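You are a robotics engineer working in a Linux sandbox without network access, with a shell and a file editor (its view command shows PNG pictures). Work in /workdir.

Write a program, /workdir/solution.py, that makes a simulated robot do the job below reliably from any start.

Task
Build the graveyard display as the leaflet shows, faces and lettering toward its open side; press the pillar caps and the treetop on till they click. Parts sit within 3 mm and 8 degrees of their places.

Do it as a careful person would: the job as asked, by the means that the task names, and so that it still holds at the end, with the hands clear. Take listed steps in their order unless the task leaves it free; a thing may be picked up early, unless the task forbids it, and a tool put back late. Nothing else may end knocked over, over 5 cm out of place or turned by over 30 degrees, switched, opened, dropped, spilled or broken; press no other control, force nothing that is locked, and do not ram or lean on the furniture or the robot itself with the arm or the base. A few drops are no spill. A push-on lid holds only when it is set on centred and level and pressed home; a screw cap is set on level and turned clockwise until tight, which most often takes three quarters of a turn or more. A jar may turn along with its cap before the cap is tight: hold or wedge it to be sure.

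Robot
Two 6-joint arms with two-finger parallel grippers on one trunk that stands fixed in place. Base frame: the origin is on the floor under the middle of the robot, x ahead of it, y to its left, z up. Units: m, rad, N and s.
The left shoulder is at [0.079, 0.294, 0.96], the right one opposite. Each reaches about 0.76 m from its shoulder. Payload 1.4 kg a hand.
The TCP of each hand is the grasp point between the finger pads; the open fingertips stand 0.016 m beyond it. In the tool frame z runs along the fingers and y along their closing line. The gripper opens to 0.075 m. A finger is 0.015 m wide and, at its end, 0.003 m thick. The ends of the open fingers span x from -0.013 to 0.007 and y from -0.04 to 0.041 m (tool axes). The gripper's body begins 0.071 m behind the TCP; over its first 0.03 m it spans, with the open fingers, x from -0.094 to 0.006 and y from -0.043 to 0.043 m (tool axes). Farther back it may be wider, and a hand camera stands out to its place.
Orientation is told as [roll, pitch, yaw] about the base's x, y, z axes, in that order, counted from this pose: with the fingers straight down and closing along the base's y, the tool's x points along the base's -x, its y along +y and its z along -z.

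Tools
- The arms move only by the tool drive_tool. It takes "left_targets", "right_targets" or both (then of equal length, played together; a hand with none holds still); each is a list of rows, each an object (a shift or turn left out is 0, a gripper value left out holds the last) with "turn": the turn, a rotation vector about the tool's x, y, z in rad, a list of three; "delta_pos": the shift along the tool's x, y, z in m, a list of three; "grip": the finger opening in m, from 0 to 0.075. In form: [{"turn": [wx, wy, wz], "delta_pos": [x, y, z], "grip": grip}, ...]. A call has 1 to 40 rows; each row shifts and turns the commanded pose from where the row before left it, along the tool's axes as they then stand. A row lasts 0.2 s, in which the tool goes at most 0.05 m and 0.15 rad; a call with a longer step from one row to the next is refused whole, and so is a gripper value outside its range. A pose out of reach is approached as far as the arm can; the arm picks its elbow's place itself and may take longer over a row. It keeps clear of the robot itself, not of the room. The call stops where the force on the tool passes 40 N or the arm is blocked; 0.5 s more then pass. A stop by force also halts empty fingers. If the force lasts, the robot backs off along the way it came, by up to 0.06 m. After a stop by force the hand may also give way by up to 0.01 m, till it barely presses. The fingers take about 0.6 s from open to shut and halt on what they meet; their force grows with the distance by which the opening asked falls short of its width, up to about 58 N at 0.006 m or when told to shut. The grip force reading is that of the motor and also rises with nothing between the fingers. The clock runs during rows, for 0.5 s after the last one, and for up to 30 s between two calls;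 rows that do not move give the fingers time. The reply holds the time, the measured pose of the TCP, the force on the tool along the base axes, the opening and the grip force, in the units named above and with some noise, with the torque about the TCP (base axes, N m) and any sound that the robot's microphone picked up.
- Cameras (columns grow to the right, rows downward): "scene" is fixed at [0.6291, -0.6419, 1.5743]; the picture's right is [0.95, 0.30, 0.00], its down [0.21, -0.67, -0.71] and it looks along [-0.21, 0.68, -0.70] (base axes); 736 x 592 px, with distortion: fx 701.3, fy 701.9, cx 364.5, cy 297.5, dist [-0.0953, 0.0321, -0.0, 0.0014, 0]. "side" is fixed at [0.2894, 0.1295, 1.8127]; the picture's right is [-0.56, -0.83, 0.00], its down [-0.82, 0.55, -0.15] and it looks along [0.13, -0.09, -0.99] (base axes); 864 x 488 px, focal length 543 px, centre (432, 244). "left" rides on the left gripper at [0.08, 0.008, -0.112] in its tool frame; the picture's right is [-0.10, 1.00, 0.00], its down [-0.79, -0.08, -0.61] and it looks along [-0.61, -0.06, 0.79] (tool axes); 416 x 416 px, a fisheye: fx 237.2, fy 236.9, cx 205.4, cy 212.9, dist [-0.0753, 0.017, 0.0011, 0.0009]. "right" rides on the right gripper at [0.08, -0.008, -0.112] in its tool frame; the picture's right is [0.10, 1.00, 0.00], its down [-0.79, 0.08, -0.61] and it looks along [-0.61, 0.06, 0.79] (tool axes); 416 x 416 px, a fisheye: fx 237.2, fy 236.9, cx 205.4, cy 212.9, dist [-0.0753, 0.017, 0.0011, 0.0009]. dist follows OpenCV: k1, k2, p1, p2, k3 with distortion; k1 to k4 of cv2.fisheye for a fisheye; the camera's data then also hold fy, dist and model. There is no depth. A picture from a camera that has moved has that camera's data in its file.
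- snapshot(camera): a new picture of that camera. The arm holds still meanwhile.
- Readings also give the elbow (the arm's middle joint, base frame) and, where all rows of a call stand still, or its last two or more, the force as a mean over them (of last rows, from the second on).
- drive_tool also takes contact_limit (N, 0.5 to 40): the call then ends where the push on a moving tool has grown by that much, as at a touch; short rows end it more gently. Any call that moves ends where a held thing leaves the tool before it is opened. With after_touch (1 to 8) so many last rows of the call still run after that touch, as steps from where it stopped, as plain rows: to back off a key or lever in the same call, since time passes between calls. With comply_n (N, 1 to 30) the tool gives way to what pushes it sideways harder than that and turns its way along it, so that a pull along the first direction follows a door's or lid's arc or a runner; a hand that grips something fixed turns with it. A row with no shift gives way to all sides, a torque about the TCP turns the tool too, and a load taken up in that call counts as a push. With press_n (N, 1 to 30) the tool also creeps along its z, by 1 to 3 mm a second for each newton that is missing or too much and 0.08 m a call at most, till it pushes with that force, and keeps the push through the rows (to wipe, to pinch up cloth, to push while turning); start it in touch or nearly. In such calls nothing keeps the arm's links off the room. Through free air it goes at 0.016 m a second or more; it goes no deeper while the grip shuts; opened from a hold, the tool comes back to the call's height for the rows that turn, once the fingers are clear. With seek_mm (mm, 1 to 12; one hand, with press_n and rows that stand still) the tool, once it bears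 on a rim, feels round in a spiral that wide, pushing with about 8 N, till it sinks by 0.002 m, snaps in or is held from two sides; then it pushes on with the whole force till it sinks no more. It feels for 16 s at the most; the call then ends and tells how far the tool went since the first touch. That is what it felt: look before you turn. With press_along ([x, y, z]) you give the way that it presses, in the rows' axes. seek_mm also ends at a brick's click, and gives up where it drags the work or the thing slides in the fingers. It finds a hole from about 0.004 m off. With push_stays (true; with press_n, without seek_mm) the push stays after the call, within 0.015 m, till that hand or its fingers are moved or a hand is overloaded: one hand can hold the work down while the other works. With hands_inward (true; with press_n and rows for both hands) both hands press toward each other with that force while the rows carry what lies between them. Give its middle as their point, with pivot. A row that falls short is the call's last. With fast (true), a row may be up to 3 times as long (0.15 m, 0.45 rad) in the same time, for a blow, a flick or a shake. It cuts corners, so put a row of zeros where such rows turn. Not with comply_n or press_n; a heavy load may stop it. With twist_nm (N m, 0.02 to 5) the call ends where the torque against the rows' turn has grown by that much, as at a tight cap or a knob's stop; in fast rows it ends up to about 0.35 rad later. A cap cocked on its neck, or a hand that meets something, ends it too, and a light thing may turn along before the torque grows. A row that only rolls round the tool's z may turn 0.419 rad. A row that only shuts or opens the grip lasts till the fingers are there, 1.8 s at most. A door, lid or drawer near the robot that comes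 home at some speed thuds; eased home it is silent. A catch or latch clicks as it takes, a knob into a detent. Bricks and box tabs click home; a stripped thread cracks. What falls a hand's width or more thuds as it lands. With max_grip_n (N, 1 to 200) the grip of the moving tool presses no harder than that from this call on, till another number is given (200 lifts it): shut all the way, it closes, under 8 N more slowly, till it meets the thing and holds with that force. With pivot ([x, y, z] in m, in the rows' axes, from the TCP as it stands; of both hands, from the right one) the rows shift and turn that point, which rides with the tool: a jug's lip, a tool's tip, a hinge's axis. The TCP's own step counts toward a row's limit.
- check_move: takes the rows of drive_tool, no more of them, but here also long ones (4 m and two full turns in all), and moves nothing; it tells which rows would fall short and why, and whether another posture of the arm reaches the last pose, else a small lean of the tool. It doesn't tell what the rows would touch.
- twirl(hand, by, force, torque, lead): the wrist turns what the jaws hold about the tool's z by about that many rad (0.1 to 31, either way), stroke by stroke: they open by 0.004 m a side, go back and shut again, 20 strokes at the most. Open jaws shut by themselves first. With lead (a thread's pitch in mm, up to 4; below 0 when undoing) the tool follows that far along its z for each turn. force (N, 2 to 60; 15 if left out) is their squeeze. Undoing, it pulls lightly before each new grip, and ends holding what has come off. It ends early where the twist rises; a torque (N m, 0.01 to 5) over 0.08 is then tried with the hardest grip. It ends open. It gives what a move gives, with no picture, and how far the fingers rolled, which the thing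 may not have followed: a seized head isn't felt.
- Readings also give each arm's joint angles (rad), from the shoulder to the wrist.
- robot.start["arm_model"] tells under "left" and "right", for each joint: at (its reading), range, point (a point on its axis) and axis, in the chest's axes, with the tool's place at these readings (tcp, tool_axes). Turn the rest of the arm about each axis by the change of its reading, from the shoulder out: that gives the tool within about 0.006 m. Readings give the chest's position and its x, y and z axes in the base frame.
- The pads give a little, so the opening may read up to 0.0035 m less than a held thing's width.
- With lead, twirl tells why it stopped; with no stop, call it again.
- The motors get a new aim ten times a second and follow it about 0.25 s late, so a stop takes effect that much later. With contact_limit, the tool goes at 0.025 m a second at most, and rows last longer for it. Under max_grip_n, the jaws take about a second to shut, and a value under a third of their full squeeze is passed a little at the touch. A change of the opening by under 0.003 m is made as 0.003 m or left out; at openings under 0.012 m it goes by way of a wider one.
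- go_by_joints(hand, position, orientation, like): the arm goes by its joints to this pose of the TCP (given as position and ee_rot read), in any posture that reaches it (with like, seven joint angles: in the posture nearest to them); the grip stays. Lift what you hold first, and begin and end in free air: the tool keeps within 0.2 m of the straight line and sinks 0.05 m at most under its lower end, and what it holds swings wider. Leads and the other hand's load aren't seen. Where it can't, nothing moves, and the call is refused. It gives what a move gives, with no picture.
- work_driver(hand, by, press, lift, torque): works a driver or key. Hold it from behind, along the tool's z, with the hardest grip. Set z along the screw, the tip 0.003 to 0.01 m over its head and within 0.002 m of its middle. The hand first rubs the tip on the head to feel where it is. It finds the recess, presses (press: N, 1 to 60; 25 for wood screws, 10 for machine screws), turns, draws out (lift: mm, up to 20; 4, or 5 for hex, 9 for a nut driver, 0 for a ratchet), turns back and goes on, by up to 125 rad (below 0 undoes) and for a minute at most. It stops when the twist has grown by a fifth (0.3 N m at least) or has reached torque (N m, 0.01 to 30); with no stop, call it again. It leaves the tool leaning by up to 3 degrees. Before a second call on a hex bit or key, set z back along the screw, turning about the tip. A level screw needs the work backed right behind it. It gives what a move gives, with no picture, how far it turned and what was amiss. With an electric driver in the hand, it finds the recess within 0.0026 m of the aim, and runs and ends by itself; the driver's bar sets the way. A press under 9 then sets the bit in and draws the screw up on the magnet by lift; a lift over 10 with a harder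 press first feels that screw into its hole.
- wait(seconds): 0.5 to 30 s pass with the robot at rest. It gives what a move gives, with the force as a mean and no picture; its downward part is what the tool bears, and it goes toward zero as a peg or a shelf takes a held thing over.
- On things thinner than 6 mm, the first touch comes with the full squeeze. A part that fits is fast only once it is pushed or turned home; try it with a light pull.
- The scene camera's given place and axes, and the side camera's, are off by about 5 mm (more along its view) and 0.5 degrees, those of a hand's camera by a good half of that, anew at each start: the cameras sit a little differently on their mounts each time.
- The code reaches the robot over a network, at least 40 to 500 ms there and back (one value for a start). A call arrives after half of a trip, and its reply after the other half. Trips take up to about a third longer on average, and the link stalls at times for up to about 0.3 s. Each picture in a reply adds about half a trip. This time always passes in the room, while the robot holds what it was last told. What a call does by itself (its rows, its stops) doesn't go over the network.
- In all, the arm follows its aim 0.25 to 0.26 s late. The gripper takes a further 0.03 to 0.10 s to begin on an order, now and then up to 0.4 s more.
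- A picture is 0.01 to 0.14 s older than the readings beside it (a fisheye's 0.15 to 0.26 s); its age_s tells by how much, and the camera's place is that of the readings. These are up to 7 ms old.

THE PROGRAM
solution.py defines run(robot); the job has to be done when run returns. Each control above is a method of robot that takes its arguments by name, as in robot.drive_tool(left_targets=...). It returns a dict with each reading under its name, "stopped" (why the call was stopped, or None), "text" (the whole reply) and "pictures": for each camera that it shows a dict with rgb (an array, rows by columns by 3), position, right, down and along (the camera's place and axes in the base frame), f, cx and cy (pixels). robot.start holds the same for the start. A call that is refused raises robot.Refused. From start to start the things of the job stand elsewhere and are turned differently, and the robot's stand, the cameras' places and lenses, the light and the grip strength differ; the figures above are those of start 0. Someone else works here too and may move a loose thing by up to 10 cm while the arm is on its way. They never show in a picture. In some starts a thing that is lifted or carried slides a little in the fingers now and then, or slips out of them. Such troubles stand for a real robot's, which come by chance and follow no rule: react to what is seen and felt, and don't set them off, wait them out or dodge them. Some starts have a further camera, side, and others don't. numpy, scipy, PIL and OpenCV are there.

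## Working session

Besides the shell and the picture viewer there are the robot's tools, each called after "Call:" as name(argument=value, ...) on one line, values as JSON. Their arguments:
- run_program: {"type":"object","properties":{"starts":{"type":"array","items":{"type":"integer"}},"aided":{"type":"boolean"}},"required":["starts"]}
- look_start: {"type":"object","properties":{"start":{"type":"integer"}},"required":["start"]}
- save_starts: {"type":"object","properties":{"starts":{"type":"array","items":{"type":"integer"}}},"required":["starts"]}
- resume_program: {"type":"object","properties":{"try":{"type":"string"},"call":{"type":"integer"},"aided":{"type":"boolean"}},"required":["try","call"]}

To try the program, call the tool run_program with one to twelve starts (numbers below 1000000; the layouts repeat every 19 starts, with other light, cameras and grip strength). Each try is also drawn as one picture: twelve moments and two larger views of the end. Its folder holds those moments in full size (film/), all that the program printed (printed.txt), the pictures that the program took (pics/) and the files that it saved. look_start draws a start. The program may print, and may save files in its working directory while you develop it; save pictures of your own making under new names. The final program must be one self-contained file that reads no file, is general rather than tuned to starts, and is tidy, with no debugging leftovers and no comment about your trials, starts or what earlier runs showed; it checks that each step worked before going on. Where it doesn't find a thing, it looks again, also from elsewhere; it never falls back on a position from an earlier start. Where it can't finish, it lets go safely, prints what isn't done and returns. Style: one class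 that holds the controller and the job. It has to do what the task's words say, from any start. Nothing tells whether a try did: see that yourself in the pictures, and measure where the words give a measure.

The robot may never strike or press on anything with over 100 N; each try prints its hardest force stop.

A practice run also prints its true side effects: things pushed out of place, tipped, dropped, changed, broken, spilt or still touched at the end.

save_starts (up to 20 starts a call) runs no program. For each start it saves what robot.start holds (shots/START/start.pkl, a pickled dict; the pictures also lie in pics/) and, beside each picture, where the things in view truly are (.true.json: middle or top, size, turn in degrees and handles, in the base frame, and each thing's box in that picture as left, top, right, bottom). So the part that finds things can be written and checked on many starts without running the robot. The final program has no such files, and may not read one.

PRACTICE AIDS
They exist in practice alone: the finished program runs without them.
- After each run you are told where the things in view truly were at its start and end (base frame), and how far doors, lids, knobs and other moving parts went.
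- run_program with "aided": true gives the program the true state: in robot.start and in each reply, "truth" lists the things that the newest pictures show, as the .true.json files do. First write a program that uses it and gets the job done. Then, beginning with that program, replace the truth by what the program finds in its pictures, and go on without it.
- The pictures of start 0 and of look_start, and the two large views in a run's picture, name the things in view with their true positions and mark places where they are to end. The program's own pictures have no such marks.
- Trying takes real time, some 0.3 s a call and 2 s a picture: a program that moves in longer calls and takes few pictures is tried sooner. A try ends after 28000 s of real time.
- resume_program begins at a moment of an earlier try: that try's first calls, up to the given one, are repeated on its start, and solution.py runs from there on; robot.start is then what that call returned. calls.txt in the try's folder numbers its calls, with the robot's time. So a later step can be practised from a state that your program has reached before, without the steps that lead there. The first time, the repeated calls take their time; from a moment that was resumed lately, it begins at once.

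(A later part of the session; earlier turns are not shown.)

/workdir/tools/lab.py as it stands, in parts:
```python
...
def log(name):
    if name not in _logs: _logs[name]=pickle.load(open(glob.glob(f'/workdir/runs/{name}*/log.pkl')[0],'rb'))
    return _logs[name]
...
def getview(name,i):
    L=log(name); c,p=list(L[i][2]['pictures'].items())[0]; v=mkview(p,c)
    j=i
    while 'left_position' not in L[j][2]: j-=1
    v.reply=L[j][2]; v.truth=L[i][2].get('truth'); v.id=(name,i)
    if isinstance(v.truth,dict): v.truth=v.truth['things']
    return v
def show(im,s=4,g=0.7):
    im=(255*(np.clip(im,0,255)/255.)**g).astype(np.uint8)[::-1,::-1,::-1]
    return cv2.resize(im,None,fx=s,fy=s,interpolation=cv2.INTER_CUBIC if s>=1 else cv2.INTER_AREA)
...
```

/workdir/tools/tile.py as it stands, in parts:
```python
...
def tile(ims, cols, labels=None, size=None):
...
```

```bash
cd /workdir && cat src/a_geometry.py src/b_shapes.py src/c_vision.py
```

```text
import time
from types import SimpleNamespace as Record

import cv2
import numpy as np
from scipy.spatial import ConvexHull
from scipy.spatial.transform import Rotation

cv2.setNumThreads(1)
MM = 0.001
DEG = np.pi / 180
UP = np.array([0.0, 0.0, 1.0])


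# ---------------------------------------------------------------- rigid motions

def turn(vector):
    return cv2.Rodrigues(np.asarray(vector, float))[0]


def turn_vector(matrix):
    return Rotation.from_matrix(matrix).as_rotvec()


def rot_x(a):
    c, s = np.cos(a), np.sin(a)
    return np.array([[1, 0, 0], [0, c, -s], [0, s, c]])


def rot_y(a):
    c, s = np.cos(a), np.sin(a)
    return np.array([[c, 0, s], [0, 1, 0], [-s, 0, c]])


def rot_z(a):
    c, s = np.cos(a), np.sin(a)
    return np.array([[c, -s, 0], [s, c, 0], [0, 0, 1]])


def pose(position=(0, 0, 0), rotation=None):
    out = np.eye(4)
    out[:3, 3] = position
    if rotation is not None:
        out[:3, :3] = rotation
    return out


def inverse(a):
    return pose(-a[:3, :3].T @ a[:3, 3], a[:3, :3].T)


def apply(a, points):
    return np.asarray(points) @ a[:3, :3].T + a[:3, 3]


def nudged(a, step):
    """The pose shifted by step[:3] and turned about its own origin by step[3:], in outer axes."""
    return pose(a[:3, 3] + step[:3], turn(step[3:]) @ a[:3, :3])


def difference(a, b):
    """The step that nudges b into a."""
    return np.r_[a[:3, 3] - b[:3, 3], turn_vector(a[:3, :3] @ b[:3, :3].T)]


def shifted(a, shift):
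    return pose(a[:3, 3] + shift, a[:3, :3])


def skew(v):
    return np.array([[0, -v[2], v[1]], [v[2], 0, -v[0]], [-v[1], v[0], 0]])


def norm(v):
    return float(np.linalg.norm(v))


def wrap(angle, period=2 * np.pi):
    return (angle + period / 2) % period - period / 2


def yaw_of(a):
    return np.arctan2(a[1, 0] - a[0, 1], a[0, 0] + a[1, 1])


def lean_of(a):
    return np.arccos(np.clip(a[2, 2], -1, 1))


# ---------------------------------------------------------------- models (sizes in mm)

PAINTS = {
    "table": (150, 178, 196), "grass": (88, 112, 62), "bare": (140, 110, 78), "peg": (190, 160, 120),
    "label": (215, 210, 185), "stone": (135, 135, 138), "groove": (70, 70, 72), "ink": (45, 45, 48),
    "iron": (32, 32, 32), "bark": (72, 58, 50), "soil": (48, 42, 36), "moss": (45, 62, 32),
    "orange": (225, 115, 40), "yellow": (205, 190, 50), "stalk": (70, 68, 40), "white": (210, 210, 210),
    "hair": (160, 48, 45), "dress": (62, 42, 98), "wood": (200, 165, 115), "hand": (52, 52, 54),
}
PAINT_COLOURS = np.array(list(PAINTS.values()), float)


def solid(points, paint, holes=()):
    """The convex hull of points, less the solids in holes."""
    points = np.asarray(points, float) * MM
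    hull = ConvexHull(points)
    planes = hull.equations[np.sort(np.unique(np.round(hull.equations, 5), axis=0, return_index=True)[1])]
    corners = points[hull.vertices]
    outline = corners
    if np.ptp(points, axis=0).max() > 40 * MM and len(corners) <= 16:
        outline = np.concatenate([(corners[:, None] * k + corners * (1 - k)).reshape(-1, 3) for k in (0.25, 0.5)])
    return Record(normals=planes[:, :3], offsets=-planes[:, 3], corners=corners, outline=outline,
                  paint=list(PAINTS).index(paint), holes=holes)


def block(x, y, width, depth, low, high):
    return [(x + i * width / 2, y + j * depth / 2, z) for i in (-1, 1) for j in (-1, 1) for z in (low, high)]


def lathe(profile, x=0.0, y=0.0, sides=20):
    """Points of a body of revolution about z, from (radius, height) pairs."""
    angles = (np.arange(sides) + 0.5) * 2 * np.pi / sides
    grow = 2 / (1 + np.cos(np.pi / sides))
    return [(x + grow * r * np.cos(a), y + grow * r * np.sin(a), z) for r, z in profile for a in angles]


def egg(centre, radii, sides=12):
    rings = (np.arange(sides // 2) + 0.5) * 2 * np.pi / sides
    return np.array(lathe(zip(np.sin(rings), np.cos(rings)), sides=sides)) * np.multiply(radii, 1.02) + centre


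def limb(start, end, start_radius, end_radius, sides=8):
    axis = np.subtract(end, start)
    onto = Rotation.align_vectors([axis], [UP])[0].as_matrix()
    profile = [(0.6 * start_radius, -0.6 * start_radius), (start_radius, 0), (end_radius, norm(axis)),
               (0.6 * end_radius, norm(axis) + 0.6 * end_radius)]
    return np.array(lathe(profile, sides=sides)) @ onto.T + start


def model(solids):
    """Solids gathered into one shape, with tables over all their faces."""
    normals, paints = [], []
    for part in solids:
        for piece, sign in [(part, 1)] + [(hole, -1) for hole in part.holes]:
            piece.first = len(paints)
            normals.append(sign * piece.normals)
            paints += [piece.paint] * len(piece.normals)
    corners = np.concatenate([part.corners for part in solids])
    low, high = corners.min(0), corners.max(0)
    steps = np.linspace(0, 1, 5 if norm(high - low) > 0.1 else 2)
    frame = low + (high - low) * np.stack(np.meshgrid(steps, steps, steps), -1).reshape(-1, 3)
    return Record(solids=solids, normals=np.concatenate(normals), paints=np.array(paints), low=low, high=high,
                  frame=frame, corners=corners, radius=norm(high - low) / 2, middle=(low + high) / 2)


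# ---------------------------------------------------------------- cameras

SUBPIXELS = np.array([[0.125, -0.375], [0.375, 0.125], [-0.125, 0.375], [-0.375, -0.125]])


def to_pixels(lens, points):
    """Pixels of points given in the camera's frame."""
    x, y, z = np.moveaxis(np.asarray(points, float), -1, 0)
    k = lens.dist
    if lens.fisheye:
        radius = np.hypot(x, y) + 1e-12
        angle = np.minimum(np.arctan2(radius, z), 1.7)
        a2 = angle * angle
        scale = angle * (1 + a2 * (k[0] + a2 * (k[1] + a2 * (k[2] + a2 * k[3])))) / radius
        x, y = x * scale, y * scale
    else:
        z = np.maximum(z, 1e-3)
        x, y = x / z, y / z
        r2 = np.minimum(x * x + y * y, 1.5)
        scale = 1 + r2 * (k[0] + r2 * (k[1] + r2 * k[4]))
        x, y = (x * scale + 2 * k[2] * x * y + k[3] * (r2 + 2 * x * x),
                y * scale + 2 * k[3] * x * y + k[2] * (r2 + 2 * y * y))
    return np.stack([lens.fx * x + lens.cx, lens.fy * y + lens.cy], -1)


def to_rays(lens, pixels):
    """Unit rays, in the camera's frame, through pixels."""
    pixels = np.asarray(pixels, float)
    x, y = (pixels[..., 0] - lens.cx) / lens.fx, (pixels[..., 1] - lens.cy) / lens.fy
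    k = lens.dist
    if lens.fisheye:
        radius = np.hypot(x, y) + 1e-12
        angle = radius
        for _ in range(8):
            a2 = angle * angle
            angle = radius / (1 + a2 * (k[0] + a2 * (k[1] + a2 * (k[2] + a2 * k[3]))))
        return np.stack([np.sin(angle) * x / radius, np.sin(angle) * y / radius, np.cos(angle)], -1)
    a, b = x, y
    for _ in range(6):
        r2 = a * a + b * b
        scale = 1 + r2 * (k[0] + r2 * (k[1] + r2 * k[4]))
        a, b = ((x - 2 * k[2] * a * b - k[3] * (r2 + 2 * a * a)) / scale,
                (y - 2 * k[3] * a * b - k[2] * (r2 + 2 * b * b)) / scale)
    rays = np.stack([a, b, np.ones_like(a)], -1)
    return rays / np.linalg.norm(rays, axis=-1, keepdims=True)


def make_lens(picture):
    height, width = picture["rgb"].shape[:2]
    dist = picture.get("dist")
    lens = Record(fx=picture["f"], fy=picture.get("fy", picture["f"]), cx=picture["cx"], cy=picture["cy"],
                  dist=np.zeros(5) if dist is None else np.r_[dist, 0.0], width=width, height=height,
                  fisheye=picture.get("model") == "fisheye", blur=0.9)
    grid = np.stack(np.meshgrid(np.arange(width), np.arange(height)), -1)
    lens.centre_rays = to_rays(lens, grid).astype(np.float32)
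    lens.rays = np.empty((3, 4, height, width), np.float32)
    for i, offset in enumerate(SUBPIXELS):
        lens.rays[:, i] = np.moveaxis(to_rays(lens, grid + offset), -1, 0)
    along_u, along_v = np.gradient(lens.centre_rays, axis=1), np.gradient(lens.centre_rays, axis=0)
    area = np.sum(np.cross(along_u, along_v) * lens.centre_rays, -1, keepdims=True)
    lens.du = np.cross(along_v, lens.centre_rays) / area
    lens.dv = np.cross(lens.centre_rays, along_u) / area
    lens.usable = np.ones((height, width), bool)
    if lens.fisheye:
        lens.usable = np.hypot(grid[..., 0] - lens.cx, grid[..., 1] - lens.cy) < 0.555 * width
    return lens


def given_pose(picture):
    u, _, vt = np.linalg.svd(np.array([picture["right"], picture["down"], picture["along"]], float).T)
    return pose(picture["position"], u @ vt)


def pixel_box(lens, points, margin, within=None):
    """Left, top, right and bottom of the pixels that points in the camera's frame cover, or None."""
    pixels = to_pixels(lens, points)
    within = within or (0, 0, lens.width, lens.height)
    low, high = pixels.min(0) - margin, pixels.max(0) + margin + 1
    box = (max(int(low[0]), within[0]), max(int(low[1]), within[1]),
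           min(int(high[0]), within[2]), min(int(high[1]), within[3]))
    return box if box[2] > box[0] and box[3] > box[1] and points[:, 2].max() > 0.01 else None


# ---------------------------------------------------------------- drawing models

def pierce(part, place, rays):
    """Nearness (1 / distance) at which rays enter and leave a convex solid; low bits hold the face."""
    normals = part.normals @ place[:3, :3].T
    gaps = part.offsets + normals @ place[:3, 3]
    gaps[np.abs(gaps) < 1e-7] = 1e-7
    order = np.argsort(gaps > 0, kind="stable").astype(np.int32)
    facing = int(np.sum(gaps < 0))
    nearness = (normals / gaps[:, None])[order].astype(np.float32) @ rays.reshape(3, -1)
    bits = nearness.view(np.int32)
    bits &= ~255
    bits |= order[:, None]
    shape = rays.shape[1:]
    enter = bits[:facing].min(0) if facing else np.zeros(bits.shape[1], np.int32)
    return enter.reshape(shape), np.maximum(bits[facing:].max(0), 0).reshape(shape)


def draw(lens, bodies, box, fine=True):
    """Nearness and face number (0 for none) that each subpixel in the box sees of the bodies."""
    samples = slice(0, 4 if fine else 1)
    size = (samples.stop, box[3] - box[1], box[2] - box[0])
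    nearest, faces = np.zeros(size, np.int32), np.zeros(size, np.int32)
    first = 1
    for body in bodies:
        shape, place = body.shape, body.place
        if pixel_box(lens, apply(place, shape.frame), 3, box):
            for part in shape.solids:
                own = pixel_box(lens, apply(place, part.outline), 1.5, box)
                if not own:
                    continue
                enter, leave = pierce(part, place, lens.rays[:, samples, own[1]:own[3], own[0]:own[2]])
                face = (enter & 255) + (first + part.first)
                for hole in part.holes:
                    cut = pixel_box(lens, apply(place, hole.outline), 1.5, own)
                    if cut:
                        start, end = pierce(hole, place, lens.rays[:, samples, cut[1]:cut[3], cut[0]:cut[2]])
                        area = np.s_[:, cut[1] - own[1]:cut[3] - own[1], cut[0] - own[0]:cut[2] - own[0]]
                        through = (start >= enter[area]) & (end < enter[area])
                        np.copyto(enter[area], end, where=through)
                        np.copyto(face[area], (end & 255) + (first + hole.first), where=through)
                area = np.s_[:, own[1] - box[1]:own[3] - box[1], own[0] - box[0]:own[2] - box[0]]
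                seen = (enter > leave) & (enter > nearest[area])
                np.copyto(nearest[area], enter, where=seen)
                np.copyto(faces[area], face, where=seen)
        first += len(shape.normals)
    return nearest.view(np.float32), faces


def blurred(image, sigma):
    return cv2.GaussianBlur(image, (0, 0), sigma, borderType=cv2.BORDER_REPLICATE)


def smoothed(image, sigma):
    size = 2 * int(1.2 * sigma) + 1
    for _ in range(2):
        image = cv2.blur(image, (size, size), borderType=cv2.BORDER_REPLICATE)
    return image


def make_palette(bodies, view):
    """Starting colours of all faces: paint, lit from above, in the camera's cast."""
    up = view.pose[2, :3]
    owner = np.concatenate([[0]] + [np.full(len(b.shape.normals), i + 1) for i, b in enumerate(bodies)])
    paint = np.concatenate([[0]] + [b.shape.paints for b in bodies])
    rise = np.concatenate([[1.0]] + [b.shape.normals @ (b.place[:3, :3].T @ up) for b in bodies])
    return Record(owner=owner, group=owner * len(PAINTS) + paint, count=len(bodies) + 1,
                  base=(PAINT_COLOURS[paint] * view.cast * (0.72 + 0.28 * rise[:, None])).astype(np.float32),
                  shade=np.zeros(len(owner)), tint=np.zeros(((len(bodies) + 1) * len(PAINTS), 3)), light=None)


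def imitate(image, usable, faces, palette, sigma, reach, rounds, freedom=1.0):
    """Paint the drawn faces so that they look like the image. Returns the painting and pixel weights.

    Faces get their own brightness, paints their own tint, every body a smooth field of light, and
    the background a smooth field of colour."""
    count, (height, width) = palette.count, faces.shape[1:]
    owners = palette.owner[faces]
    present = np.flatnonzero(np.bincount(owners.ravel(), minlength=count))
    cover = {k: (owners == k).mean(0, dtype=np.float32) for k in present}
    spread = {k: blurred(cover[k], sigma) for k in present}
    lookup = owners * (height * width) + np.arange(height * width).reshape(height, width)
    scale = 3.0 + 0.05 * blurred(image, 2.0).sum(-1) / 3
    fresh = palette.light is None
    if fresh:
        palette.light = np.ones((count, height, width), np.float32)
        pure = (spread[0] ** 6 if 0 in spread else 0) * usable + np.float32(1e-6)
        wide = smoothed(image * pure[..., None], 3 * reach) / smoothed(pure, 3 * reach)[..., None]
        palette.ground = ((smoothed(image * pure[..., None], reach) + 0.02 * wide)
                          / (smoothed(pure, reach) + 0.02)[..., None])
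    for step in range(rounds + 1):
        colours = palette.base * np.exp(palette.shade[:, None] + palette.tint[palette.group]).astype(np.float32)
        colours[0] = 0
        light = palette.light.ravel()[lookup]
        painting = (colours.take(faces, 0) * light[..., None]).mean(0)
        if 0 in cover:
            painting += cover[0][..., None] * palette.ground
        painting = blurred(painting, sigma)
        error = image - painting
        misfit = np.einsum("ijk,ijk->ij", error, error) / (3 * scale * scale)
        weight = usable / (1 + misfit / (40.0 if fresh and step < 2 else 6.0))
        if step == rounds:
            return Record(painting=painting, error=error, weight=weight / (scale * scale), misfit=misfit,
                          spread=spread)
        bright = painting.sum(-1) + 12
        ratio = np.clip(error.sum(-1) / bright, -0.7, 1.0)
        if 0 in cover:
            share = weight * spread[0] ** 2
            palette.ground += (smoothed(error * share[..., None], reach)
                               / (smoothed(share, reach) + 0.02)[..., None])
        for k in present[present > 0]:
            share = weight * spread[k] ** 2
            if fresh and step == 0:
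                change = np.sum(share * ratio * bright) / (np.sum(share * bright) + 1)
            else:
                change = 0.6 * smoothed(share * ratio, reach) / (smoothed(share, reach) + 0.05)
            palette.light[k] *= 1 + change
        if fresh and step == 0:
            continue
        seen, group = faces[0].ravel(), palette.group[faces[0]].ravel()
        share = (weight * bright / bright.mean()).ravel()
        stiff = 3.0 / freedom
        palette.shade += 0.6 * ((np.bincount(seen, share * ratio.ravel(), len(colours)) - stiff * palette.shade)
                                / (np.bincount(seen, share, len(colours)) + stiff))
        hue = ((error - ratio[..., None] * painting) * (3 / bright[..., None])).reshape(-1, 3)
        total = np.bincount(group, share, len(palette.tint))
        stiff = (5.0 + 0.15 * total) / freedom
        for c in range(3):
            palette.tint[:, c] += ((np.bincount(group, share * hue[:, c], len(total)) - stiff * palette.tint[:, c])
                                   / (total + stiff))


def pose_equations(lens, box, nearness, faces, palette, copy, index, origin):
    """Normal equations for the nudge of one body that makes the painting more like the image."""
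    kernel = np.ones((5, 5), np.uint8)
    own = palette.owner[faces] == index + 1
    mine = cv2.dilate(np.where(own, nearness, 0).max(0), kernel)
    others = cv2.dilate(np.where(own, 0, nearness).max(0), kernel)
    slope_u = cv2.Sobel(copy.painting, cv2.CV_32F, 1, 0, ksize=1, scale=0.5, borderType=cv2.BORDER_REPLICATE)
    slope_v = cv2.Sobel(copy.painting, cv2.CV_32F, 0, 1, ksize=1, scale=0.5, borderType=cv2.BORDER_REPLICATE)
    sharp = np.einsum("ijk,ijk->ij", slope_u, slope_u) + np.einsum("ijk,ijk->ij", slope_v, slope_v)
    rows, columns = np.nonzero((mine > 0) & (mine >= others) & (sharp * copy.weight > 0.05))
    at = (rows + box[1], columns + box[0])
    near = mine[rows, columns, None]
    arm = lens.centre_rays[at] / near - origin
    pull = -(slope_u[rows, columns, :, None] * lens.du[at][:, None]
             + slope_v[rows, columns, :, None] * lens.dv[at][:, None]) * near[..., None]
    jacobian = np.concatenate([pull, np.cross(arm[:, None], pull)], -1).reshape(-1, 6)
    weighted = jacobian * np.repeat(copy.weight[rows, columns], 3)[:, None]
    return weighted.T @ jacobian, weighted.T @ copy.error[rows, columns].ravel()


def match(view, bodies, box, levels):
    """Nudge the bodies that have a prior (mean pose and information) until their drawing fits the view.

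    levels lists the extra blur of each round, in pixels. Each such body gets its evidence."""
    lens = view.lens
    area = np.s_[box[1]:box[3], box[0]:box[2]]
    sharp = view.image[area]
    usable = view.usable[area].astype(np.float32)
    palette = make_palette(bodies, view)
    for extra in levels:
        image = blurred(sharp, extra) if extra else sharp
        nearness, faces = draw(lens, bodies, box, fine=extra < 1.2)
        copy = imitate(image, usable, faces, palette, np.hypot(lens.blur, extra), 3.0 + 3 * extra,
                       3 if palette.light is None else 1, freedom=1 / (1 + extra * extra))
        for index, body in enumerate(bodies):
            if body.prior is None:
                continue
            normal, pull = pose_equations(lens, box, nearness, faces, palette, copy, index, body.place[:3, 3])
            trust = 0.05 / (1 + extra)
            body.evidence = Record(place=body.place, information=0.7 * trust * normal, pull=trust * pull)
            mean, information = body.prior
            step = np.linalg.solve(body.evidence.information + information,
                                   body.evidence.pull + information @ difference(mean, body.place))
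            limit = (1.5 + 1.5 * extra) * norm(body.place[:3, 3]) / lens.fx
            moved = norm(np.cross(step[:3], body.place[:3, 3])) / norm(body.place[:3, 3])
            body.place = nudged(body.place, step * min(1.0, limit / (moved + 0.5 * body.shape.radius * norm(step[3:]) + 1e-9)))
    copy.faces, copy.palette, copy.box = faces, palette, box
    return copy
```

```bash
cd /workdir && cat tools/base.py tools/lab.py tools/mk.sh tools/tile.py
```

```text
import numpy as np, cv2, pickle, os, time
from scipy.spatial.transform import Rotation as Rot
R0=np.diag([-1.,1,-1])
def rotv(v): return Rot.from_rotvec(v).as_matrix()
def logm(R): return Rot.from_matrix(R).as_rotvec()
def Rz(a): return rotv([0,0,a])
def Ry(a): return rotv([0,a,0])
def Rx(a): return rotv([a,0,0])
def from_rpy(r): return Rz(r[2])@Ry(r[1])@Rx(r[0])@R0
def to_rpy(R): return Rot.from_matrix(R@R0.T).as_euler('xyz')
def cam_R(p): return np.array([p['right'],p['down'],p['along']],float).T
def project(p,X,R=None,t=None):
    R=cam_R(p) if R is None else R; t=np.asarray(p['position']) if t is None else t
    c=(np.asarray(X,float)-t)@R
    d=p.get('dist'); fy=p.get('fy',p['f'])
    if p.get('model')=='fisheye':
        r=np.hypot(c[...,0],c[...,1])+1e-12; th=np.arctan2(r,c[...,2]); t2=th*th
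        s=th*(1+t2*(d[0]+t2*(d[1]+t2*(d[2]+t2*d[3]))))/r
        x,y=c[...,0]*s,c[...,1]*s
    else:
        x,y=c[...,0]/c[...,2],c[...,1]/c[...,2]
        if d is not None:
            r2=x*x+y*y; k=1+r2*(d[0]+r2*(d[1]+r2*d[4]))
            x,y=x*k+2*d[2]*x*y+d[3]*(r2+2*x*x),y*k+d[2]*(r2+2*y*y)+2*d[3]*x*y
    return np.stack([p['f']*x+p['cx'],fy*y+p['cy']],-1)
def rays(p,uv,R=None):
    R=cam_R(p) if R is None else R
    uv=np.asarray(uv,float); d=p.get('dist'); fy=p.get('fy',p['f'])
    x=(uv[...,0]-p['cx'])/p['f']; y=(uv[...,1]-p['cy'])/fy
    if p.get('model')=='fisheye':
        r=np.hypot(x,y)+1e-12; th=r.copy()
        for _ in range(12):
            t2=th*th; th=r/(1+t2*(d[0]+t2*(d[1]+t2*(d[2]+t2*d[3]))))
        c=np.stack([np.sin(th)*x/r,np.sin(th)*y/r,np.cos(th)],-1)
    else:
        a,b=x.copy(),y.copy()
        if d is not None:
            for _ in range(12):
                r2=a*a+b*b; k=1+r2*(d[0]+r2*(d[1]+r2*d[4]))
                a,b=(x-2*d[2]*a*b-d[3]*(r2+2*a*a))/k,(y-d[2]*(r2+2*b*b)-2*d[3]*a*b)/k
        c=np.stack([a,b,np.ones_like(a)],-1); c/=np.linalg.norm(c,axis=-1,keepdims=True)
    return c@R.T
def on_plane(p,uv,z,R=None,t=None):
    t=np.asarray(p['position']) if t is None else t
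    r=rays(p,uv,R); return t+r*((z-t[2])/r[...,2])[...,None]
class Dev:
    def __init__(s,robot):
        s.robot=robot; s.last=robot.start; s.log=[('start',{},robot.start)]
        s.cmd={h:(np.array(robot.start[h+'_position']),from_rpy(robot.start[h+'_ee_rot'])) for h in('left','right')}
    def call(s,name,**k):
        r=getattr(s.robot,name)(**k); s.log.append((name,k,r))
        if 'left_position' in r: s.last=r
        return r
    def pose(s,h): return np.array(s.last[h+'_position']),from_rpy(s.last[h+'_ee_rot'])
    def rows(s,h,p,R,step=0.04,turn=0.13,n=None):
        p0,Ra=s.cmd[h]; w=logm(Ra.T@R); p=np.asarray(p,float)
        n=n or max(1,int(np.ceil(max(np.linalg.norm(p-p0)/step,np.linalg.norm(w)/turn))))
        out=[]
        for i in range(n):
            out.append({'delta_pos':((Ra@rotv(w*i/n)).T@(p-p0)/n).tolist(),'turn':(w/n).tolist()})
        return out
    def goto(s,h,p,R=None,grip=None,hold=0,step=0.04,n=None,quiet=False,**k):
        R=s.cmd[h][1] if R is None else R
        rows=s.rows(h,p,R,step=step,n=n)+[{} for _ in range(hold)]
        if grip is not None: rows[0]['grip']=grip
        r=s.call('drive_tool',**{h+'_targets':rows},**k)
        s.cmd[h]=(np.asarray(p,float),R)
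        pm,Rm=s.pose(h)
        if not quiet: print(len(s.log)-1,h,'t',r['t'],'to',np.round(p,4),'err mm',np.round((pm-p)*1e3,1),'deg',np.round(np.degrees(logm(Rm@R.T)),1),'F',r[h+'_ft_force'],'gap',r[h+'_finger_gap'],r[h+'_grip_force'],'q',r[h+'_joint angles'],r['stopped'],list(r.get('pictures',{})))
        return r
    def snap(s,c): return s.call('snapshot',camera=c)
    def save(s): pickle.dump(s.log,open('log.pkl','wb'))
def aim(h,p,tilt,roll=0.):
    a=np.arctan2(p[1]-(0.3 if h=='left' else -0.3),p[0]-0.06)
    return Rz(a)@Ry(-np.radians(tilt))@R0@Rz(np.radians(roll))
class Kin:
    IDX=[0,1,3,4,5,6]
    def __init__(s,start,h):
        m=start['arm_model'][h]; i=s.IDX; c=np.array([0,0,0.96])
        s.at=np.array(m['at'])[i]; s.rng=np.array(m['range'])[i]; s.pt=np.array(m['point'])[i]+c
        s.ax=np.array(m['axis'])[i]; s.ax/=np.linalg.norm(s.ax,axis=1)[:,None]
        s.p=np.array(m['tcp'])+c; u,_,v=np.linalg.svd(np.array(m['tool_axes']).T); s.R=u@v
    def fk(s,q,jac=False):
        R=np.eye(3); t=np.zeros(3); A=[];P=[]
        Rs=Rot.from_rotvec(s.ax*(q-s.at)[:,None]).as_matrix()
        for j in range(6):
            A.append(R@s.ax[j]); P.append(R@s.pt[j]+t)
            t=t+R@(s.pt[j]-Rs[j]@s.pt[j]); R=R@Rs[j]
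        p=R@s.p+t; R=R@s.R
        if not jac: return p,R
        A=np.array(A);P=np.array(P)
        return p,R,np.vstack([np.cross(A,p-P).T,A.T]),P
    def ik(s,p,R,q):
        q=np.array(q,float)
        for _ in range(40):
            a,B,J,_=s.fk(q,True); e=np.r_[p-a,logm(R@B.T)]
            if np.abs(e).max()<1e-6: break
            dq=np.linalg.solve(J.T@J+1e-6*np.eye(6),J.T@e); q=q+dq*min(1,0.4/np.abs(dq).max())
            q[2]=max(q[2],0.27)
        return q,np.abs(e).max()<1e-4 and np.all(q>s.rng[:,0]+.02) and np.all(q<s.rng[:,1]-.02)
def orient(psi,tilt): return Rz(np.radians(psi))@Ry(-np.radians(tilt))@R0
LO=np.array([-2.58309,-1.53589,0.03491,-1.53589,0.03491,-2.05949]); HI=np.array([3.01942,2.05949,3.05433,1.53589,3.10669,2.05949])
FORE=np.hypot(.245,.06); BEND=np.arctan2(.06,.245)
def fk(h,q,jac=False):
    s=1 if h=='left' else -1
    b=np.array([.06,.3*s,.96]); A=Rz(-s*q[0]); sh=b+A@[.02,0,0]
    B=A@Ry(q[1]); el=sh+B@[0,0,.264]
    C=B@Ry(q[2]); wp=el+C@[-.06,0,.245]
    D=C@Ry(q[3]); W=wp+D@[0,0,.074]
    E=D@Rx(-s*(q[4]-np.pi/2)); F=E@Rz(-s*q[5]); p=W+F@[.044,0,.1664]
    if not jac: return p,F
    ax=np.array([[0,0,-s],A[:,1],A[:,1],A[:,1],-s*D[:,0],-s*E[:,2]]); P=np.array([b,sh,el,wp,W,W])
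    return p,F,np.vstack([np.cross(ax,p-P).T,ax.T]),P
def ik(h,p,R):
    s=1 if h=='left' else -1
    W=np.asarray(p)-R@[.044,0,.1664]-[.06,.3*s,.96]; a=np.arctan2(W[1],W[0]); M=Rz(-a)@R; z=M[:,2]
    lat=np.arcsin(np.clip(-z[1],-1,1)); pitch=np.arctan2(z[0],z[2])%(2*np.pi)
    N=(Ry(pitch)@Rx(lat)).T@M; roll=np.arctan2(N[1,0],N[0,0])
    x=np.hypot(W[0],W[1])-.02-.074*np.sin(pitch); y=W[2]-.074*np.cos(pitch); r=np.hypot(x,y)
    c=(r*r-.264**2-FORE**2)/(2*.264*FORE); e=np.arccos(np.clip(c,-1,1))
    q2=np.arctan2(x,y)-np.arctan2(FORE*np.sin(e),.264+FORE*np.cos(e)); q3=e+BEND
    q=np.array([-s*a,q2,q3,pitch-q2-q3,np.pi/2-s*lat,-s*roll])
    return q,min((.264+FORE-r)*10,(q-LO).min(),(HI-q).min())
def joints(r,h): return np.array(r[h+'_joint angles'])[[0,1,3,4,5,6]]
def extra(r): return [l for l in r['text'].split('\n') if not (l.startswith(('left_','right_','chest','t:')) or 'joints allow' in l)]
class Dev2(Dev):
    def jrows(s,h,q1,step=0.04,turn=0.12):
        q0=ik(h,*s.cmd[h])[0]; n=1
        while True:
            P=[s.cmd[h]]+[fk(h,q0+(q1-q0)*i/n) for i in range(1,n+1)]
            rows=[{'delta_pos':(a[1].T@(b[0]-a[0])).tolist(),'turn':logm(a[1].T@b[1]).tolist()} for a,b in zip(P,P[1:])]
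            if all(np.linalg.norm(r['delta_pos'])<step and np.linalg.norm(r['turn'])<turn for r in rows): return rows
            n+=1
    def jgo(s,h,q1,hold=0,**k):
        r=s.call('drive_tool',**{h+'_targets':s.jrows(h,q1)+[{}]*hold},**k); s.cmd[h]=fk(h,q1)
        if extra(r): print(len(s.log)-1,extra(r))
        if 'out of reach' in r['text'] or r['stopped']: s.sync(h)
        return r
    def sync(s,h):
        p,R=s.pose(h); p=p+[0.01,0,0.02]
        r=s.call('go_by_joints',hand=h,position=p.tolist(),orientation=to_rpy(R).tolist()); s.cmd[h]=(p,R)
    def pgo(s,h,p,R,**k): return s.jgo(h,ik(h,p,R)[0],**k)
    def err(s,h): return joints(s.last,h)-ik(h,*s.cmd[h])[0]
def qpath(d,h,qs,hold=0,**k):
    P=[d.cmd[h]]+[fk(h,q) for q in qs]
    rows=[{'delta_pos':(a[1].T@(b[0]-a[0])).tolist(),'turn':logm(a[1].T@b[1]).tolist()} for a,b in zip(P,P[1:])]
    r=d.call('drive_tool',**{h+'_targets':rows+[{}]*hold},**k); d.cmd[h]=P[-1]
    if extra(r): print(extra(r))
    return r
def cam_pos(h,p,R): return p+R@[.08,.008 if h=='left' else -.008,-.112]
def views(d,h,c,z,vs,back=0.0,up=0.9):
    a=np.degrees(np.arctan2(c[1]-(.3 if h=='left' else -.3),c[0]-.06)); first=True
    for ps,t in vs:
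        R=orient(a+ps,t); dirn=np.array([np.cos(np.radians(a+ps)),np.sin(np.radians(a+ps)),0])
        p=np.r_[c,z]-dirn*back
        if ik(h,p,R)[1]<0.04 or cam_pos(h,p,R)[0]<0.2: print('skip',c,ps,t); continue
        if first:
            d.pgo(h,np.r_[d.cmd[h][0][:2],max(up,d.cmd[h][0][2])],d.cmd[h][1]) if ik(h,np.r_[d.cmd[h][0][:2],max(up,d.cmd[h][0][2])],d.cmd[h][1])[1]>0.02 else d.pgo(h,np.r_[d.cmd[h][0][:2],0.86],d.cmd[h][1])
            d.pgo(h,np.r_[p[:2],up if ik(h,np.r_[p[:2],up],R)[1]>0.03 else z+0.03],R); first=False
        n=max(1,int(np.linalg.norm(logm(d.cmd[h][1].T@R))/0.4)); p0,Ra=d.cmd[h]
        for i in range(1,n+1): d.pgo(h,p0+(p-p0)*i/n,Ra@rotv(logm(Ra.T@R)*i/n))
        d.snap(h); print(len(d.log)-1,h,c,ps,t)
import os; os.environ['OPENBLAS_NUM_THREADS']='1'
import sys,pickle,glob; sys.path.insert(0,'/workdir/tools')
from tile import tile
for _f in sorted(glob.glob('/workdir/src/[a-d]_*.py')): exec(compile(open(_f).read(),_f,'exec'))
np.set_printoptions(precision=2,suppress=True,linewidth=170)
_lens={}; _logs={}
def log(name):
    if name not in _logs: _logs[name]=pickle.load(open(glob.glob(f'/workdir/runs/{name}*/log.pkl')[0],'rb'))
    return _logs[name]
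def mkview(p,cam=None):
    k=(p['f'],p['cx'],p['cy'])
    if k not in _lens: _lens[k]=make_lens(p)
    lens=_lens[k]; im=p['rgb'].astype(np.float32)
    return Record(lens=lens,image=im,usable=lens.usable.copy(),pose=given_pose(p),cast=np.ones(3),cam=cam)
def getview(name,i):
    L=log(name); c,p=list(L[i][2]['pictures'].items())[0]; v=mkview(p,c)
    j=i
    while 'left_position' not in L[j][2]: j-=1
    v.reply=L[j][2]; v.truth=L[i][2].get('truth'); v.id=(name,i)
    if isinstance(v.truth,dict): v.truth=v.truth['things']
    return v
def show(im,s=4,g=0.7):
    im=(255*(np.clip(im,0,255)/255.)**g).astype(np.uint8)[::-1,::-1,::-1]
    return cv2.resize(im,None,fx=s,fy=s,interpolation=cv2.INTER_CUBIC if s>=1 else cv2.INTER_AREA)
def trio(v,c,s=3):
    b=c.box; return np.hstack([show(v.image[b[1]:b[3],b[0]:b[2]],s),show(c.painting,s),show(128+3*c.error*v.usable[b[1]:b[3],b[0]:b[2],None],s,1)])
def prior(place,sp,sr): return place,np.diag([sp**-2.]*3+[sr**-2.]*3)
def body(shape,place,pr=None): return Record(shape=shape,place=place,prior=pr)
#!/bin/bash
cat /workdir/tools/base.py $1 > /workdir/solution.py
import cv2, numpy as np, sys
def tile(ims, cols, labels=None, size=None):
    if size: ims=[cv2.resize(i,size,interpolation=cv2.INTER_AREA if i.shape[1]>size[0] else cv2.INTER_CUBIC) for i in ims]
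    h=max(i.shape[0] for i in ims); w=max(i.shape[1] for i in ims)
    rows=(len(ims)+cols-1)//cols
    out=np.zeros((rows*h,cols*w,3),np.uint8)
    for k,i in enumerate(ims):
        r,c=divmod(k,cols)
        if i.ndim==2: i=cv2.cvtColor(i,cv2.COLOR_GRAY2BGR)
        out[r*h:r*h+i.shape[0],c*w:c*w+i.shape[1]]=i
        if labels: cv2.putText(out,str(labels[k]),(c*w+4,r*h+16),cv2.FONT_HERSHEY_SIMPLEX,0.55,(0,255,255),2)
    return out
if __name__=='__main__':
    out=sys.argv[1]; cols=int(sys.argv[2]); s=float(sys.argv[3])
    ims=[cv2.imread(f) for f in sys.argv[4:]]
    ims=[cv2.resize(i,None,fx=s,fy=s,interpolation=cv2.INTER_AREA if s<1 else cv2.INTER_CUBIC) for i in ims]
    cv2.imwrite(out,tile(ims,cols,[f.split('/')[-1][:-4] if 'shots' not in f else f.split('/')[1] for f in sys.argv[4:]]))
```

View /workdir/start0/pics/000_scene.png

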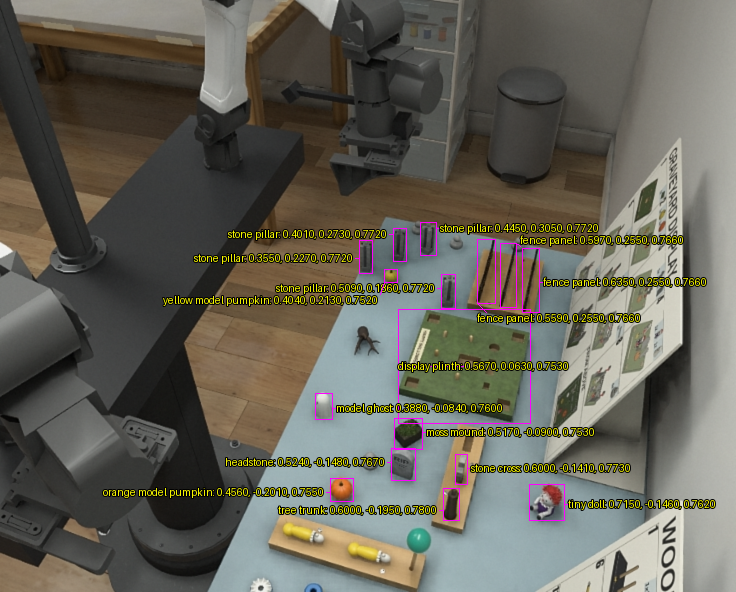

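```bash
cd /workdir && cat tmp/v.py tmp/rect.py tmp/hand.py tmp/e1.py; ls runs/005_start13/pics runs/005_start13; python -c "
exec(open('tools/lab.py').read())
L=log('005')
for i,(c,a,r) in enumerate(L):
    if r.get('pictures'): print(i,c,list(r['pictures']))
print(L[0][2]['text'][:3000])
print(L[0][2].keys())
"
```

```text
import sys; sys.path.insert(0,'tools')
from base import *; from tile import tile
A=pickle.load(open('runs/009_start0/log.pkl','rb')); B=pickle.load(open('runs/010_start0/log.pkl','rb'))
def pic(L,i): return list(L[i][2]['pictures'].values())[0]
def crop(L,i,X,r,s):
    p=pic(L,i); u,v=project(p,np.array(X))
    c=cv2.getRectSubPix(np.ascontiguousarray(p['rgb']),(2*r,2*r),(float(u),float(v)))[::-1,::-1,::-1]
    c=(255*(c/255.)**0.7).astype(np.uint8)
    return cv2.resize(c,(s,s),interpolation=cv2.INTER_CUBIC)
ims=[crop(A,i,[.402,.063,.752],55,330) for i in (5,7,9,11,13,15,17,19)]+[crop(B,i,[.402,.063,.752],55,330) for i in (19,22)]
ims+=[crop(B,i,[.388,-.084,.76],55,330) for i in (7,9,11,13,15)]
ims+=[crop(A,i,[.492,.34,.75],40,330) for i in (23,25)]+[crop(B,i,[.6,-.168,.785],80,330) for i in (30,32,34)]
cv2.imwrite('tmp/a.png',tile(ims,5))
I=[i for i in range(47,len(B)) if B[i][0]=='snapshot']
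cv2.imwrite('tmp/b.png',tile([pic(A,i)['rgb'][::-1,::-1,::-1] for i in (32,34,37)]+[pic(B,i)['rgb'][::-1,::-1,::-1] for i in I[:8] if i!=I[6]],5,[32,34,37]+[i for i in I[:8] if i!=I[6]]))
import sys; sys.path.insert(0,'tools')
from base import *; from tile import tile
from scipy.optimize import least_squares
np.set_printoptions(precision=2,suppress=True,linewidth=150)
L=pickle.load(open('runs/006_start13/log.pkl','rb'))
def pic(L,i): return list(L[i][2]['pictures'].values())[0]
# hand-picked top corners in the upright tile (FL, FR, BR, BL)
C={5:[(181,366),(326,220),(197,122),(70,213)],11:[(1477-1248,365),(1478-1248,173),None,(1277-1248,323)],9:[(1000-832,226),(1167-832,373),None,None]}
W=np.array([(-84,-84),(84,-84),(84,84),(-84,84)])*1e-3
out=[]
for i in (5,11):
    p=pic(L,i); T=Rz(np.radians(-86)); c=np.array([.435 if i==5 else .445,.056,.754])
    k=[j for j in range(4) if C[i][j]]; uv=415-np.array([C[i][j] for j in k],float); X=np.c_[W[k],np.zeros(len(k))]
    f=lambda x: np.r_[(project(p,X@(rotv(x[3:])@T).T+c+x[:3])-uv).ravel(),x[3:]*2,x[:3]*10]
    x=least_squares(f,np.zeros(6)).x; print(x[:3]*1e3,np.degrees(x[3:]),f(x))
    g=np.stack(np.meshgrid(np.arange(-95,95,.2),np.arange(95,-95,-.2)),-1)*1e-3
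    m=project(p,np.concatenate([g,0*g[...,:1]],-1)@(rotv(x[3:])@T).T+c+x[:3]).astype(np.float32)
    im=cv2.remap(np.ascontiguousarray(p['rgb'][...,::-1]),m[...,0],m[...,1],cv2.INTER_CUBIC)
    im=(255*(im/255.)**0.7).astype(np.uint8)
    for v in range(-80,81,20):
        cv2.line(im,(int((v+95)*5),0),(int((v+95)*5),949),(255,255,0),1); cv2.line(im,(0,int((95-v)*5)),(949,int((95-v)*5)),(255,255,0),1)
    out.append(im)
cv2.imwrite('tmp/a.png',tile(out,2))
exec(open('/workdir/tools/lab.py').read())
ims=[]
for name,i in [('004',7),('010',61),('010',64)]:
    v=getview(name,i); im=cv2.resize((255*(v.image/255)**0.5).astype(np.uint8)[::-1,::-1,::-1][20:260,40:380],None,fx=2.8,fy=2.8,interpolation=cv2.INTER_CUBIC)
    ims.append(im)
v=getview('010',60); ims.append(cv2.resize((255*(v.image/255)**0.5).astype(np.uint8)[::-1,::-1,::-1][70:250,130:380],None,fx=3.7,fy=3.7,interpolation=cv2.INTER_CUBIC))
cv2.imwrite('tmp/a.png',tile(ims,2))
def run(robot):
    d=Dev2(robot)
    try:
        d.pgo('left',[0.28,0.42,0.98],R0)
        views(d,'right',[0.388,-0.084],0.80,[(-100,0),(-60,15),(-20,25),(20,25),(60,15),(100,0)],back=0.0,up=0.87)
        views(d,'right',[0.402,0.063],0.80,[(0,15),(-50,25),(40,25)],back=0.005,up=0.87)
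        views(d,'right',[0.6,-0.168],0.835,[(0,30),(0,50),(40,35),(-40,35)],back=0.01)
        views(d,'right',[0.53,0.04],0.80,[(0,30),(20,35),(-20,38)],back=0.0)
        d.pgo('right',[0.5,0.0,0.9],orient(30,35))
        d.pgo('right',[0.38,-0.06,0.92],orient(90,45))
        for ps,y in [(-90,0.06),(-45,0.07),(0,0.07),(45,0.13)]:
            d.pgo('left',[0.38,y,0.89],orient(ps,0)); d.snap('right')
        d.pgo('left',[0.38,0.07,0.89],orient(0,0)); 
        d.call('drive_tool',left_targets=[{'grip':0.02}]); d.snap('right'); d.snap('left')
        d.call('drive_tool',left_targets=[{'grip':0.0}]); d.snap('right'); d.snap('left')
        d.snap('scene'); d.snap('side')
    finally: d.save()
runs/005_start13:
calls.txt
film
film.png
log.pkl
pics
printed.txt
solution.py

runs/005_start13/pics:
000_left.json
000_left.png
000_right.json
000_right.png
000_scene.json
000_scene.png
000_side.json
000_side.png
005_left.json
005_left.png
007_left.json
007_left.png
009_left.json
009_left.png
011_left.json
011_left.png
014_left.json
014_left.png
016_left.json
016_left.png
018_left.json
018_left.png
021_left.json
021_left.png
023_left.json
023_left.png
025_left.json
025_left.png
028_left.json
028_left.png
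0 start ['scene', 'right', 'left', 'side']
4 snapshot ['left']
6 snapshot ['left']
8 snapshot ['left']
10 snapshot ['left']
12 snapshot ['left']
14 snapshot ['left']
16 snapshot ['left']
18 snapshot ['left']
20 snapshot ['left']
22 snapshot ['left']
24 snapshot ['left']
t: 0.0
left_position: [0.3074, 0.1341, 0.9587]
left_ee_rot: [-0.002, -0.012, -0.004]
left_ft_force: [-0.7, 0.4, -0.1]
left_ft_torque: [-0.01, 0.02, 0.03]
left_finger_gap: 0.0751
left_grip_force: 0.0
left_joint angles: [0.52, 0.232, 0.0, 1.648, 1.25, 1.574, 0.515]
left_elbow: [0.13, 0.2601, 1.2169]
right_position: [0.3225, -0.0927, 0.9589]
right_ee_rot: [-0.002, -0.014, 0.005]
right_ft_force: [-0.6, -0.7, -1.5]
right_ft_torque: [-0.01, 0.01, -0.01]
right_finger_gap: 0.0751
right_grip_force: 0.2
right_joint angles: [0.599, 0.37, 0.0, 1.466, 1.295, 1.58, 0.593]
right_elbow: [0.1549, -0.2351, 1.2061]
chest position: [-0.0001, 0.0001, 0.9602]
chest axes: [[1.0, 0.0, 0.0], [0.0, 1.0, 0.0], [0.0, 0.0, 1.0]]
dict_keys(['stopped', 'text', 't', 'left_position', 'left_ee_rot', 'left_ft_force', 'left_ft_torque', 'left_finger_gap', 'left_grip_force', 'left_joint angles', 'left_elbow', 'right_position', 'right_ee_rot', 'right_ft_force', 'right_ft_torque', 'right_finger_gap', 'right_grip_force', 'right_joint angles', 'right_elbow', 'chest position', 'chest axes', 'pictures', 'arm_model'])
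```

```bash
cd /workdir && python -c "
exec(open('tools/lab.py').read())
ims=[show(getview('005',i).image,1.9,0.9) for i in (6,8,14,16)]
cv2.imwrite('tmp/a.png',tile(ims,2))
ims=[show(getview('006',i).image,1.9,0.8) for i in (5,7,9,11)]
cv2.imwrite('tmp/b.png',tile(ims,2))
"
```

```text
(no output)
```

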